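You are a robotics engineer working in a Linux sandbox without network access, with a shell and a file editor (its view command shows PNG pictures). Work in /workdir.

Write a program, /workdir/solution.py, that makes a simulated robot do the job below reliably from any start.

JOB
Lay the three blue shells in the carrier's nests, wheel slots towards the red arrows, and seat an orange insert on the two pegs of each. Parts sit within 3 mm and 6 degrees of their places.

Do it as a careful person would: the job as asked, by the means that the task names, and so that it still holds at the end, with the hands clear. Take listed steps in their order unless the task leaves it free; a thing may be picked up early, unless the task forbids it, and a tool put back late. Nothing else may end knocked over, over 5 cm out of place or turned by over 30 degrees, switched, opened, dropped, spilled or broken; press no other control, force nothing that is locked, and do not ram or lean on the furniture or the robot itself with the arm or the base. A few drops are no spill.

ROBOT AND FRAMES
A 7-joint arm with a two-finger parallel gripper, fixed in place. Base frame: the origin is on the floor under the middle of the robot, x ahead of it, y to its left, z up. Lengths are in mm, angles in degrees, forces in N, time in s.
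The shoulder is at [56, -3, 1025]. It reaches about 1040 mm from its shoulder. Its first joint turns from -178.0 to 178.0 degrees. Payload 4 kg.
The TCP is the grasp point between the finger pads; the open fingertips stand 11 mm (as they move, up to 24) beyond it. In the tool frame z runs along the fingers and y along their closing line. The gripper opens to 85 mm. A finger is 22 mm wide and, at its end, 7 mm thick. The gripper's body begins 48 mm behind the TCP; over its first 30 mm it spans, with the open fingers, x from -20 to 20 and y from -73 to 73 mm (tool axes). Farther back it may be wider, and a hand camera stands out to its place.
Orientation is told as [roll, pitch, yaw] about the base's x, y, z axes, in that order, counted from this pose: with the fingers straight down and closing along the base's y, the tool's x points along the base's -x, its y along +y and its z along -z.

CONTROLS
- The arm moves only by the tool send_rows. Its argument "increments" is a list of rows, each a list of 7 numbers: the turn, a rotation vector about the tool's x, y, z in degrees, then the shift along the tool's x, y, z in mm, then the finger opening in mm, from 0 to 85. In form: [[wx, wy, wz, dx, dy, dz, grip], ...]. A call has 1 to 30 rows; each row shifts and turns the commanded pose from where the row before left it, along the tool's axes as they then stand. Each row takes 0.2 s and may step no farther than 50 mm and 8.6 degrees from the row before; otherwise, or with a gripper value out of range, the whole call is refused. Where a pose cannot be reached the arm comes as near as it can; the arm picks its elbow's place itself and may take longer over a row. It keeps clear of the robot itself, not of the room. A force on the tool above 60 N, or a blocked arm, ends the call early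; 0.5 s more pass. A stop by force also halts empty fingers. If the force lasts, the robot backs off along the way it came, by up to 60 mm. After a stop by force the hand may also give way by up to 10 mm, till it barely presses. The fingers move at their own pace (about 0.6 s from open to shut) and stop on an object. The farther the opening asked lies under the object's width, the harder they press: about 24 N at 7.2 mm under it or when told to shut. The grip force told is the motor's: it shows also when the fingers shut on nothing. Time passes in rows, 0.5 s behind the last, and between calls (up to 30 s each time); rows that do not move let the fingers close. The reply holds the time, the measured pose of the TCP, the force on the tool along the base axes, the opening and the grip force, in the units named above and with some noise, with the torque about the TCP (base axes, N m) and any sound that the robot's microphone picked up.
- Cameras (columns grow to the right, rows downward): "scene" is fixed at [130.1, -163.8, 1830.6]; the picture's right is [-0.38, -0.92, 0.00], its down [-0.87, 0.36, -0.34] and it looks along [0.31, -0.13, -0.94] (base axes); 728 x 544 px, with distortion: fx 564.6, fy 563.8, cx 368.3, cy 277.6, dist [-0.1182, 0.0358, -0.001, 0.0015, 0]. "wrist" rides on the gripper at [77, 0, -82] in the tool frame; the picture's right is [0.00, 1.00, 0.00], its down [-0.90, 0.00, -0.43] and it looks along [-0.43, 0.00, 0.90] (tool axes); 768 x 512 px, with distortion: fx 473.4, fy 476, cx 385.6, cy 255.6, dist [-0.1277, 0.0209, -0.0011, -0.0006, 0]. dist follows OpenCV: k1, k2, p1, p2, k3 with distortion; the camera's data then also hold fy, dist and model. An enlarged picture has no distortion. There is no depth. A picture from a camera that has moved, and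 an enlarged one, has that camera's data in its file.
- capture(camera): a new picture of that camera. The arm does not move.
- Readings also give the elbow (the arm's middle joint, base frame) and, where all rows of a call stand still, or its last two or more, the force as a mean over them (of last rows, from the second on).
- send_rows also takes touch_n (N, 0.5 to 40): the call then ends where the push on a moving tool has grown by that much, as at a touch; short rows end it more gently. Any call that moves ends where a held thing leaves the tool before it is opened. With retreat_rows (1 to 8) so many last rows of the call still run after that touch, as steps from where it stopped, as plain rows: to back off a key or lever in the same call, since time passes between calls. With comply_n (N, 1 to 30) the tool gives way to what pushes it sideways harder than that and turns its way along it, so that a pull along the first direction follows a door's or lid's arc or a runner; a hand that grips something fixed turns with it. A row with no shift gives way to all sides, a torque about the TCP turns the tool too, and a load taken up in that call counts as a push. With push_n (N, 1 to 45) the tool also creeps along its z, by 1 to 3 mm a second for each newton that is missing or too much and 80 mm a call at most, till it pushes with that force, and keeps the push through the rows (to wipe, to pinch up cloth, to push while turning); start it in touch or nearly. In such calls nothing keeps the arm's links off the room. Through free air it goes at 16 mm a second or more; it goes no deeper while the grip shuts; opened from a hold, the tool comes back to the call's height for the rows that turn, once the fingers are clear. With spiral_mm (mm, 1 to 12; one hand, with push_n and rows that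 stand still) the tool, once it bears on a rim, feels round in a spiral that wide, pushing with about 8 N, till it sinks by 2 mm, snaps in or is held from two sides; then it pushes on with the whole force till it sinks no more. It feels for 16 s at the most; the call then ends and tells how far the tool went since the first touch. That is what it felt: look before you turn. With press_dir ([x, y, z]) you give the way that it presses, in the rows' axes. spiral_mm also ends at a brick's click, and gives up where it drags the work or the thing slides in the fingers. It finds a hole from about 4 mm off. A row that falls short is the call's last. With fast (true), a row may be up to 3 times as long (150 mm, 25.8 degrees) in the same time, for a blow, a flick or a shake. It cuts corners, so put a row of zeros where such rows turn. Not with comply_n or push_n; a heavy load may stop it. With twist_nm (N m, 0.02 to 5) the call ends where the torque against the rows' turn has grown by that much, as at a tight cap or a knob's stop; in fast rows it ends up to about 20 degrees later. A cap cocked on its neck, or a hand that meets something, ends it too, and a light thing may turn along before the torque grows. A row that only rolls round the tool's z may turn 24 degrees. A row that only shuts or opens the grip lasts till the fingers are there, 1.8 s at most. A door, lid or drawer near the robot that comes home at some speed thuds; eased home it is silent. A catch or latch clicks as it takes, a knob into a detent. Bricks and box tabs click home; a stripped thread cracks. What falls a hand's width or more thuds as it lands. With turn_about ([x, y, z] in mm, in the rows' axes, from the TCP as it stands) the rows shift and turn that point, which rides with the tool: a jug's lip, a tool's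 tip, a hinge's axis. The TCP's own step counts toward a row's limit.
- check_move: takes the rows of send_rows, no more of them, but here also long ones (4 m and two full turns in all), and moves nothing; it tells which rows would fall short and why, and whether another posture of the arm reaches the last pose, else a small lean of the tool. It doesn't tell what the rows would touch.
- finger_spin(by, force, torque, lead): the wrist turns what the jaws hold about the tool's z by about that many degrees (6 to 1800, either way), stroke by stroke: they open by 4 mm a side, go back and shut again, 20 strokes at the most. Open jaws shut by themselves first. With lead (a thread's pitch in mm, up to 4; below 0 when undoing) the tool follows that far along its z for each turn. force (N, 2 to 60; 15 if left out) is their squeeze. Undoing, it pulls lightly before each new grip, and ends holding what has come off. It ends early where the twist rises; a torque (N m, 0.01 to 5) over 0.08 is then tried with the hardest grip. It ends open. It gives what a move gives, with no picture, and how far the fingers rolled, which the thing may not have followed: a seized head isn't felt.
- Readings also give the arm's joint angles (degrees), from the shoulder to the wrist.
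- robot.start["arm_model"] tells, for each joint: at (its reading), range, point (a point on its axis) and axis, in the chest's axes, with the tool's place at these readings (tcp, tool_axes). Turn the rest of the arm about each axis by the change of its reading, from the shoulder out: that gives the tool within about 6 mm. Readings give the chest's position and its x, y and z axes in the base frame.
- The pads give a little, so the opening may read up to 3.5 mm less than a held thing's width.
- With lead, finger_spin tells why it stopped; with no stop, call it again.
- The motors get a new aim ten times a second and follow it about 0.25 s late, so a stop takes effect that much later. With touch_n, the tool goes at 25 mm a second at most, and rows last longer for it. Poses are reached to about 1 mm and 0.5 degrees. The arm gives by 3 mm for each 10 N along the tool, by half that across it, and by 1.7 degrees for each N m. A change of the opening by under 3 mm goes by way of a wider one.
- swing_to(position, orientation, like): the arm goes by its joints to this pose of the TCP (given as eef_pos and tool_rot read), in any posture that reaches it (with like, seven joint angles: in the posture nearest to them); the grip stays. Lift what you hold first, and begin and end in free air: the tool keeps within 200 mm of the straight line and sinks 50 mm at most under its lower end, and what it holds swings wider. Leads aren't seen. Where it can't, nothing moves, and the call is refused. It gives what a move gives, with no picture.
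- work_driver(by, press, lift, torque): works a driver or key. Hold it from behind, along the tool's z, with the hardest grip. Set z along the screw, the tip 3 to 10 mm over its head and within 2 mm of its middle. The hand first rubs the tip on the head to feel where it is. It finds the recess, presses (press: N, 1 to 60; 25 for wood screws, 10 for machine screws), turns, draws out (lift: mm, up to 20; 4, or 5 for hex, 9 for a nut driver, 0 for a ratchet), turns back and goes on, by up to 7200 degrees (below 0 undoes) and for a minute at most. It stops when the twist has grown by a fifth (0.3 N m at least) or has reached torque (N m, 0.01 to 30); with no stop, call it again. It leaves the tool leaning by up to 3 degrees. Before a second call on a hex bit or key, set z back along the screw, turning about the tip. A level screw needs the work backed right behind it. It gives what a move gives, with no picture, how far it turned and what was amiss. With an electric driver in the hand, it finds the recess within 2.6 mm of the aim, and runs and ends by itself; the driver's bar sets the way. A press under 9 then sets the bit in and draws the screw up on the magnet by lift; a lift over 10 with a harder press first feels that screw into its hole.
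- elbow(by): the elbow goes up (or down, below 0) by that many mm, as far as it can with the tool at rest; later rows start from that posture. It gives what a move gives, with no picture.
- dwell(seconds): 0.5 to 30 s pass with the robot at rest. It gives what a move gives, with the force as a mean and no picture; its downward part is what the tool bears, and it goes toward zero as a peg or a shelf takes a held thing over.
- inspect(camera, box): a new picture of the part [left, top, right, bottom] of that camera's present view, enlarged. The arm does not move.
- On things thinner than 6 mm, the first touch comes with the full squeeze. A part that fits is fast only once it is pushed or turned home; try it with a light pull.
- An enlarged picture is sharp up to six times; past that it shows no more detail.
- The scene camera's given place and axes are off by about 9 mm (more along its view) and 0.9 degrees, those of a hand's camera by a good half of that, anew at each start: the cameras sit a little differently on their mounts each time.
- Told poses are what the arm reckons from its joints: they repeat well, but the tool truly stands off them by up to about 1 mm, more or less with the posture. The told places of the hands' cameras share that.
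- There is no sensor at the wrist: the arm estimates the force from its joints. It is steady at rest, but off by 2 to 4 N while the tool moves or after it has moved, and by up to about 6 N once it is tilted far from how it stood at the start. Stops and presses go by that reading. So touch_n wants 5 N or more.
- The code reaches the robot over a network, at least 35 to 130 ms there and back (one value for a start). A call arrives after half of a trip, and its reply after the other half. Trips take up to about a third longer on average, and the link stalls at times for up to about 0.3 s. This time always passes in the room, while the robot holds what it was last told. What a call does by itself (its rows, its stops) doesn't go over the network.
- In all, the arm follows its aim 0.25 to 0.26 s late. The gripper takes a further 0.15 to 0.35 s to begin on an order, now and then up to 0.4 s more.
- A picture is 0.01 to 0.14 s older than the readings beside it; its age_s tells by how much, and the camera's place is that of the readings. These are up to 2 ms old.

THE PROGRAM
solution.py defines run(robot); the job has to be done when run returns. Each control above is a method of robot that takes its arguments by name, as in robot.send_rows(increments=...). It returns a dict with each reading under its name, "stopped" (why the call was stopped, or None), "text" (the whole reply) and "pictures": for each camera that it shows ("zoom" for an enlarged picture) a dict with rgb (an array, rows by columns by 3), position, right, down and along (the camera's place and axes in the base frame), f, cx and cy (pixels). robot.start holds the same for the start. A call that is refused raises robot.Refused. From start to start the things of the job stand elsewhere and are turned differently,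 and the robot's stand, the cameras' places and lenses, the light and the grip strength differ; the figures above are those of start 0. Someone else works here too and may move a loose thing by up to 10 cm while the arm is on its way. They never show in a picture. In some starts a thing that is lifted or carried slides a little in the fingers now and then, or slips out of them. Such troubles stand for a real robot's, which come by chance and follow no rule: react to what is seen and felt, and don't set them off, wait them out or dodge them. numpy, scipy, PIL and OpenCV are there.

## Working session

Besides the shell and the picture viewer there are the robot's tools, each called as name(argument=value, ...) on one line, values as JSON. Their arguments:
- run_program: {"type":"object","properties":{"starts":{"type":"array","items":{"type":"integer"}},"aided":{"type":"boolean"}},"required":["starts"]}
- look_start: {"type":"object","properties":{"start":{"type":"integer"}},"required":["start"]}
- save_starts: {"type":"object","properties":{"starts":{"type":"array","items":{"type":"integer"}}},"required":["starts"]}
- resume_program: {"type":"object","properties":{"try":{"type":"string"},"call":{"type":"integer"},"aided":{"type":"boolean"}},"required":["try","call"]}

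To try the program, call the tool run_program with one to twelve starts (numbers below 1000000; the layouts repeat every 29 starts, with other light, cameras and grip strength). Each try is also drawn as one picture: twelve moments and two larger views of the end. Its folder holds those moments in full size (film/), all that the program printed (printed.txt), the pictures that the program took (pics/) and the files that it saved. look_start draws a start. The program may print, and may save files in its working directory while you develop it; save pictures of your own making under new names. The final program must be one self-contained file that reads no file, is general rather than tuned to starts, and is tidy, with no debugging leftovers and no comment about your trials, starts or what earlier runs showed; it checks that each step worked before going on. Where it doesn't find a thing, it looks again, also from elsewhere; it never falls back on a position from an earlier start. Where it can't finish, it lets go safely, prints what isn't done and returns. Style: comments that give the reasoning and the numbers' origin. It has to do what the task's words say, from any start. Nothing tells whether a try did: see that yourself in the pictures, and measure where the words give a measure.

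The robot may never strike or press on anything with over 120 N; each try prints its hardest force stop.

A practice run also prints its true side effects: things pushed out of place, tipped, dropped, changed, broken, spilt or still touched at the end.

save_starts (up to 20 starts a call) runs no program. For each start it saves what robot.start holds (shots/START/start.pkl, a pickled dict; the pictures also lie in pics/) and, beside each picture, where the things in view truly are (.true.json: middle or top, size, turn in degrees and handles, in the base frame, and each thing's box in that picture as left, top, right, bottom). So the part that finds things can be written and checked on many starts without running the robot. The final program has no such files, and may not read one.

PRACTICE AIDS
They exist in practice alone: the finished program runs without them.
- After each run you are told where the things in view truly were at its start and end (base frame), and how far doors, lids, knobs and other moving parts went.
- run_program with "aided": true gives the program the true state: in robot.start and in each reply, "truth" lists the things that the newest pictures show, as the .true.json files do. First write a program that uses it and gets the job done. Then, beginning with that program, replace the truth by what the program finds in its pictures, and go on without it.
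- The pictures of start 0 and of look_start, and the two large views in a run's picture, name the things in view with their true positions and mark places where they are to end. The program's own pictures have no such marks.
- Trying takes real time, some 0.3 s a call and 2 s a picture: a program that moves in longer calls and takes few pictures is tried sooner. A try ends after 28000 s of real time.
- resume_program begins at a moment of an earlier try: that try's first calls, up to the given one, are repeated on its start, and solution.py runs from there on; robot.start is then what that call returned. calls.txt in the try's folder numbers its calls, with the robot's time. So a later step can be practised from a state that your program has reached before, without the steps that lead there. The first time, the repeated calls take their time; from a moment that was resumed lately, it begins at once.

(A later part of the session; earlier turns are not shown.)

run_program(starts=[3000,3003,3006,3009,3012,3015,3018,3021,3024,3027])

```text
start 3000: the program ran to its end; ended at 449 s after 326 calls; force stops 0; side effects: none; picture: runs/039_start3000/film.png
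truly, at the start (base frame, mm): blue mouse shell middle [256.0, -538.0, 774.0], turned -56.0 degrees; orange button insert middle [529.0, -161.0, 780.0], turned -133.0 degrees; blue mouse shell middle [155.0, -651.0, 774.0], turned -46.0 degrees; orange button insert middle [555.0, -205.0, 779.0], turned -139.0 degrees; blue mouse shell middle [88.0, -756.0, 774.0], turned -46.0 degrees; orange button insert middle [617.0, -249.0, 780.0], turned -134.0 degrees
truly, at the end (base frame, mm): blue mouse shell middle [481.0, -303.0, 786.0], turned -45.0 degrees; orange button insert middle [481.0, -303.0, 776.0], turned -46.0 degrees; blue mouse shell middle [410.0, -374.0, 786.0], turned -45.0 degrees; orange button insert middle [411.0, -374.0, 776.0], turned -45.0 degrees; blue mouse shell middle [340.0, -445.0, 786.0], turned -46.0 degrees; orange button insert middle [340.0, -445.0, 776.0], turned -46.0 degrees; leaflet middle [549.0, -478.0, 902.0], turned -135.0 degrees; shell carrier middle [410.0, -375.0, 769.0], turned -135.0 degrees
Setback: the shell is not where it was
Setback: the arm was stopped: stopped in row 5: the held thing left the tool; the commanded pose is now the measured one
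Setback: the held shell is not where it was
Done: three shells lie in the nests, each with an insert seated on its pegs.

start 3003: the program ran to its end; ended at 315 s after 213 calls; force stops 0; side effects: none; picture: runs/039_start3003/film.png
truly, at the start (base frame, mm): blue mouse shell middle [485.0, -305.0, 774.0], turned -4.0 degrees; orange button insert middle [488.0, 160.0, 780.0], turned -88.0 degrees; blue mouse shell middle [545.0, -418.0, 774.0], turned -2.0 degrees; orange button insert middle [550.0, 160.0, 780.0], turned -93.0 degrees; blue mouse shell middle [552.0, -608.0, 774.0], turned 34.0 degrees; orange button insert middle [612.0, 160.0, 780.0], turned -89.0 degrees; shell carrier middle [555.0, -75.0, 769.0], turned -90.0 degrees; leaflet middle [727.0, -50.0, 902.0], turned -90.0 degrees
truly, at the end (base frame, mm): blue mouse shell middle [554.0, 25.0, 786.0], turned 0.0 degrees; orange button insert middle [554.0, 25.0, 776.0], turned 0.0 degrees; blue mouse shell middle [555.0, -75.0, 786.0], turned 0.0 degrees; orange button insert middle [555.0, -74.0, 776.0], turned 0.0 degrees; blue mouse shell middle [555.0, -174.0, 786.0], turned 0.0 degrees; orange button insert middle [555.0, -173.0, 776.0], turned 0.0 degrees; leaflet middle [727.0, -50.0, 902.0], turned -90.0 degrees; shell carrier middle [555.0, -75.0, 769.0], turned -90.0 degrees
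Done: three shells lie in the nests, each with an insert seated on its pegs.

start 3006: the program ran to its end; ended at 424 s after 291 calls; force stops 0; side effects: none; picture: runs/039_start3006/film.png
truly, at the start (base frame, mm): blue mouse shell middle [510.0, -304.0, 774.0], turned -9.0 degrees; orange button insert middle [488.0, 160.0, 780.0], turned -88.0 degrees; blue mouse shell middle [588.0, -485.0, 774.0], turned 65.0 degrees; orange button insert middle [563.0, 146.0, 778.0], turned -95.0 degrees; blue mouse shell middle [445.0, -578.0, 774.0], turned 77.0 degrees; orange button insert middle [612.0, 160.0, 780.0], turned -89.0 degrees; shell carrier middle [555.0, -75.0, 769.0], turned -90.0 degrees; leaflet middle [727.0, -50.0, 902.0], turned -90.0 degrees
truly, at the end (base frame, mm): blue mouse shell middle [555.0, 26.0, 786.0], turned 0.0 degrees; orange button insert middle [555.0, 27.0, 776.0], turned 0.0 degrees; blue mouse shell middle [555.0, -74.0, 786.0], turned 0.0 degrees; orange button insert middle [555.0, -74.0, 776.0], turned -1.0 degrees; blue mouse shell middle [555.0, -174.0, 786.0], turned 0.0 degrees; orange button insert middle [555.0, -174.0, 776.0], turned 0.0 degrees; leaflet middle [727.0, -50.0, 902.0], turned -90.0 degrees; shell carrier middle [555.0, -75.0, 769.0], turned -90.0 degrees
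Setback: the arm was stopped: stopped in row 6: the held thing left the tool; the commanded pose is now the measured one
Setback: the arm was stopped: stopped in row 1: the held thing left the tool; the commanded pose is now the measured one
Setback: the arm was stopped: stopped in row 1: the held thing left the tool; the commanded pose is now the measured one
Done: three shells lie in the nests, each with an insert seated on its pegs.

start 3009: the program ran to its end; ended at 354 s after 253 calls; force stops 0; side effects: none; picture: runs/039_start3009/film.png
truly, at the start (base frame, mm): blue mouse shell middle [469.0, -301.0, 774.0], turned -10.0 degrees; orange button insert middle [438.0, 160.0, 780.0], turned -88.0 degrees; blue mouse shell middle [519.0, -424.0, 774.0], turned -6.0 degrees; orange button insert middle [484.0, 151.0, 778.0], turned -88.0 degrees; blue mouse shell middle [535.0, -628.0, 774.0], turned -102.0 degrees; orange button insert middle [562.0, 160.0, 780.0], turned -89.0 degrees; leaflet middle [677.0, -50.0, 902.0], turned -90.0 degrees; shell carrier middle [505.0, -75.0, 769.0], turned -90.0 degrees
truly, at the end (base frame, mm): blue mouse shell middle [504.0, 25.0, 786.0], turned -1.0 degrees; orange button insert middle [504.0, 25.0, 776.0], turned -1.0 degrees; blue mouse shell middle [505.0, -74.0, 786.0], turned 0.0 degrees; orange button insert middle [504.0, -74.0, 776.0], turned 0.0 degrees; blue mouse shell middle [505.0, -174.0, 786.0], turned 0.0 degrees; orange button insert middle [505.0, -174.0, 776.0], turned 0.0 degrees; leaflet middle [677.0, -50.0, 902.0], turned -90.0 degrees; shell carrier middle [505.0, -75.0, 769.0], turned -90.0 degrees
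Setback: the shell is not where it was
Done: three shells lie in the nests, each with an insert seated on its pegs.

start 3012: the program ran to its end; ended at 496 s after 344 calls; force stops 0; side effects: none; picture: runs/039_start3012/film.png
truly, at the start (base frame, mm): blue mouse shell middle [418.0, -468.0, 774.0], turned -158.0 degrees; orange button insert middle [438.0, 110.0, 780.0], turned -88.0 degrees; blue mouse shell middle [578.0, -412.0, 774.0], turned -171.0 degrees; orange button insert middle [515.0, 97.0, 778.0], turned -94.0 degrees; blue mouse shell middle [480.0, -667.0, 774.0], turned 62.0 degrees; orange button insert middle [562.0, 110.0, 780.0], turned -89.0 degrees; leaflet middle [677.0, -100.0, 902.0], turned -90.0 degrees; shell carrier middle [505.0, -125.0, 769.0], turned -90.0 degrees; mouse shell middle [809.0, -142.0, 782.0], turned 62.0 degrees
truly, at the end (base frame, mm): blue mouse shell middle [505.0, -24.0, 786.0], turned -1.0 degrees; orange button insert middle [505.0, -25.0, 776.0], turned -1.0 degrees; blue mouse shell middle [505.0, -124.0, 786.0], turned 0.0 degrees; orange button insert middle [505.0, -124.0, 776.0], turned 0.0 degrees; blue mouse shell middle [505.0, -224.0, 786.0], turned 0.0 degrees; orange button insert middle [505.0, -225.0, 776.0], turned 0.0 degrees; leaflet middle [677.0, -100.0, 902.0], turned -90.0 degrees; shell carrier middle [505.0, -125.0, 769.0], turned -90.0 degrees
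Setback: the shell is not where it was
Setback: the arm was stopped: stopped in row 1: the held thing left the tool; the commanded pose is now the measured one
Setback: the arm was stopped: stopped in row 11: the held thing left the tool; the commanded pose is now the measured one
Done: three shells lie in the nests, each with an insert seated on its pegs.

start 3015: the program ran to its end; ended at 267 s after 190 calls; force stops 0; side effects: none; picture: runs/039_start3015/film.png
truly, at the start (base frame, mm): blue mouse shell middle [106.0, -438.0, 774.0], turned 67.0 degrees; orange button insert middle [494.0, -126.0, 780.0], turned -133.0 degrees; blue mouse shell middle [179.0, -648.0, 774.0], turned 176.0 degrees; orange button insert middle [537.0, -170.0, 780.0], turned -138.0 degrees; blue mouse shell middle [-5.0, -602.0, 774.0], turned 10.0 degrees; orange button insert middle [581.0, -214.0, 780.0], turned -134.0 degrees; shell carrier middle [375.0, -339.0, 769.0], turned -135.0 degrees
truly, at the end (base frame, mm): blue mouse shell middle [445.0, -269.0, 786.0], turned -44.0 degrees; orange button insert middle [445.0, -269.0, 776.0], turned -45.0 degrees; blue mouse shell middle [375.0, -339.0, 786.0], turned -45.0 degrees; orange button insert middle [375.0, -339.0, 776.0], turned -46.0 degrees; blue mouse shell middle [304.0, -409.0, 786.0], turned -45.0 degrees; orange button insert middle [304.0, -410.0, 776.0], turned -45.0 degrees; leaflet middle [514.0, -443.0, 902.0], turned -135.0 degrees; shell carrier middle [375.0, -339.0, 769.0], turned -135.0 degrees
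Done: three shells lie in the nests, each with an insert seated on its pegs.

start 3018: the program ran to its end; ended at 324 s after 240 calls; force stops 0; side effects: none; picture: runs/039_start3018/film.png
truly, at the start (base frame, mm): blue mouse shell middle [184.0, -465.0, 774.0], turned -54.0 degrees; orange button insert middle [494.0, -126.0, 780.0], turned -133.0 degrees; blue mouse shell middle [111.0, -546.0, 774.0], turned -43.0 degrees; orange button insert middle [537.0, -170.0, 780.0], turned -138.0 degrees; blue mouse shell middle [5.0, -669.0, 774.0], turned 128.0 degrees; orange button insert middle [581.0, -214.0, 780.0], turned -134.0 degrees; shell carrier middle [375.0, -339.0, 769.0], turned -135.0 degrees
truly, at the end (base frame, mm): blue mouse shell middle [446.0, -268.0, 786.0], turned -45.0 degrees; orange button insert middle [446.0, -268.0, 776.0], turned -45.0 degrees; blue mouse shell middle [375.0, -338.0, 786.0], turned -45.0 degrees; orange button insert middle [375.0, -338.0, 776.0], turned -45.0 degrees; blue mouse shell middle [303.0, -410.0, 786.0], turned -45.0 degrees; orange button insert middle [302.0, -410.0, 776.0], turned -45.0 degrees; leaflet middle [514.0, -443.0, 902.0], turned -135.0 degrees; shell carrier middle [375.0, -339.0, 769.0], turned -135.0 degrees
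Setback: the arm was stopped: stopped in row 11: the held thing left the tool; the commanded pose is now the measured one
Setback: the arm was stopped: stopped in row 29: the held thing left the tool; the commanded pose is now the measured one
Done: three shells lie in the nests, each with an insert seated on its pegs.

start 3021: the program ran to its end; ended at 337 s after 240 calls; force stops 0; side effects: none; picture: runs/039_start3021/film.png
truly, at the start (base frame, mm): blue mouse shell middle [433.0, -305.0, 774.0], turned 2.0 degrees; orange button insert middle [388.0, 160.0, 780.0], turned -88.0 degrees; blue mouse shell middle [420.0, -417.0, 774.0], turned -3.0 degrees; orange button insert middle [443.0, 149.0, 779.0], turned -102.0 degrees; blue mouse shell middle [416.0, -584.0, 774.0], turned 78.0 degrees; orange button insert middle [512.0, 160.0, 780.0], turned -89.0 degrees; leaflet middle [627.0, -50.0, 902.0], turned -90.0 degrees; shell carrier middle [455.0, -75.0, 769.0], turned -90.0 degrees
truly, at the end (base frame, mm): blue mouse shell middle [454.0, 26.0, 786.0], turned 0.0 degrees; orange button insert middle [454.0, 26.0, 776.0], turned 0.0 degrees; blue mouse shell middle [454.0, -74.0, 786.0], turned 0.0 degrees; orange button insert middle [455.0, -74.0, 776.0], turned 0.0 degrees; blue mouse shell middle [455.0, -174.0, 786.0], turned 0.0 degrees; orange button insert middle [455.0, -174.0, 776.0], turned 0.0 degrees; leaflet middle [627.0, -50.0, 902.0], turned -90.0 degrees; shell carrier middle [455.0, -75.0, 769.0], turned -90.0 degrees
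Setback: the arm was stopped: stopped in row 11: the held thing left the tool; the commanded pose is now the measured one
Done: three shells lie in the nests, each with an insert seated on its pegs.

start 3024: the program ran to its end; ended at 361 s after 255 calls; force stops 0; side effects: none; picture: runs/039_start3024/film.png
truly, at the start (base frame, mm): blue mouse shell middle [513.0, -322.0, 774.0], turned -13.0 degrees; orange button insert middle [488.0, 160.0, 780.0], turned -88.0 degrees; blue mouse shell middle [594.0, -463.0, 774.0], turned 35.0 degrees; orange button insert middle [552.0, 150.0, 780.0], turned -92.0 degrees; blue mouse shell middle [599.0, -637.0, 774.0], turned 72.0 degrees; orange button insert middle [612.0, 160.0, 780.0], turned -89.0 degrees
truly, at the end (base frame, mm): blue mouse shell middle [555.0, 26.0, 786.0], turned 0.0 degrees; orange button insert middle [555.0, 26.0, 776.0], turned 0.0 degrees; blue mouse shell middle [555.0, -74.0, 786.0], turned 0.0 degrees; orange button insert middle [555.0, -74.0, 776.0], turned 0.0 degrees; blue mouse shell middle [555.0, -174.0, 786.0], turned 0.0 degrees; orange button insert middle [555.0, -174.0, 776.0], turned 0.0 degrees; leaflet middle [727.0, -50.0, 902.0], turned -90.0 degrees; shell carrier middle [555.0, -75.0, 769.0], turned -90.0 degrees
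Setback: the fingers did not close on the part as they should
Done: three shells lie in the nests, each with an insert seated on its pegs.

start 3027: the program ran to its end; ended at 352 s after 241 calls; force stops 0; side effects: none; picture: runs/039_start3027/film.png
truly, at the start (base frame, mm): blue mouse shell middle [380.0, -327.0, 774.0], turned -169.0 degrees; orange button insert middle [388.0, 210.0, 780.0], turned -88.0 degrees; blue mouse shell middle [532.0, -401.0, 774.0], turned 66.0 degrees; orange button insert middle [463.0, 198.0, 779.0], turned -94.0 degrees; blue mouse shell middle [458.0, -575.0, 774.0], turned 121.0 degrees; orange button insert middle [512.0, 210.0, 780.0], turned -89.0 degrees
truly, at the end (base frame, mm): blue mouse shell middle [455.0, 76.0, 786.0], turned 0.0 degrees; orange button insert middle [455.0, 76.0, 776.0], turned 0.0 degrees; blue mouse shell middle [454.0, -24.0, 786.0], turned 0.0 degrees; orange button insert middle [455.0, -124.0, 776.0], turned 1.0 degrees; blue mouse shell middle [455.0, -124.0, 786.0], turned 0.0 degrees; orange button insert middle [454.0, -24.0, 776.0], turned 0.0 degrees; leaflet middle [627.0, 0.0, 902.0], turned -90.0 degrees; shell carrier middle [455.0, -25.0, 769.0], turned -90.0 degrees
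Setback: the insert is not where it was
Done: three shells lie in the nests, each with an insert seated on its pegs.
```

```bash
cd /workdir; python3 - <<'E'
import glob,cv2,numpy as np
ims=[]
for r in sorted(glob.glob('runs/039_*')):
    im=cv2.imread(r+'/film.png')[600:830,700:1160].copy(); cv2.putText(im,r[-4:],(5,220),0,0.8,(255,255,255),2); ims.append(im)
ims+=[0*ims[0]]*2
cv2.imwrite('/tmp/end.png',np.vstack([np.hstack(ims[i:i+3]) for i in range(0,12,3)]))
E
cmp solution.py runs/039_start3027/solution.py && echo "file is the one that ran"; cat runs/039_*/printed.txt | cut -c1-32 | sort | uniq -c
```

```text
file is the one that ran
     10 Done: three shells lie in the ne
      9 Setback: the arm was stopped: st
      1 Setback: the fingers did not clo
      1 Setback: the held shell is not w
      1 Setback: the insert is not where
      3 Setback: the shell is not where 
```

View /tmp/end.png

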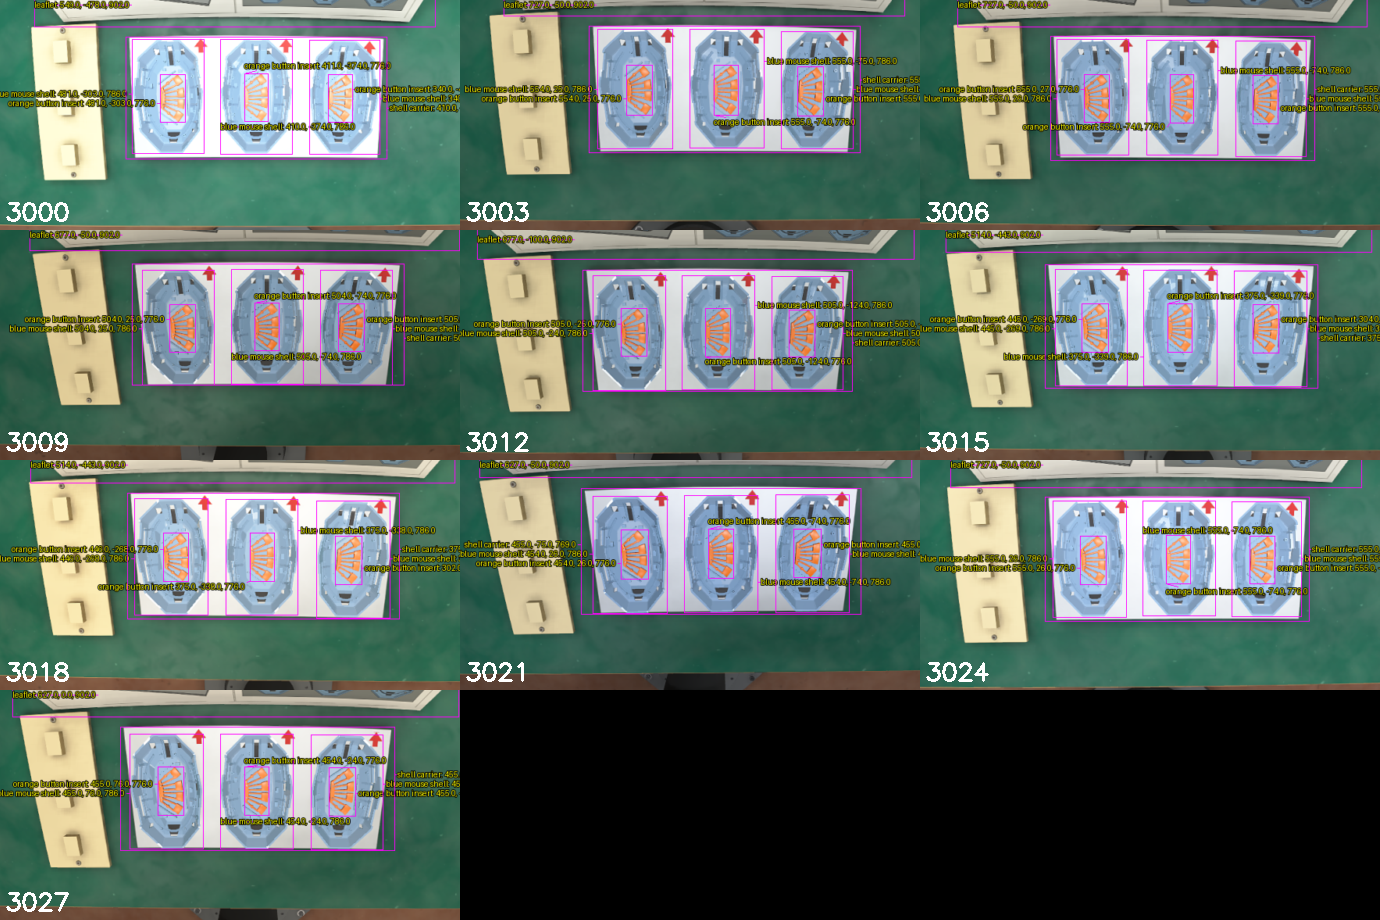

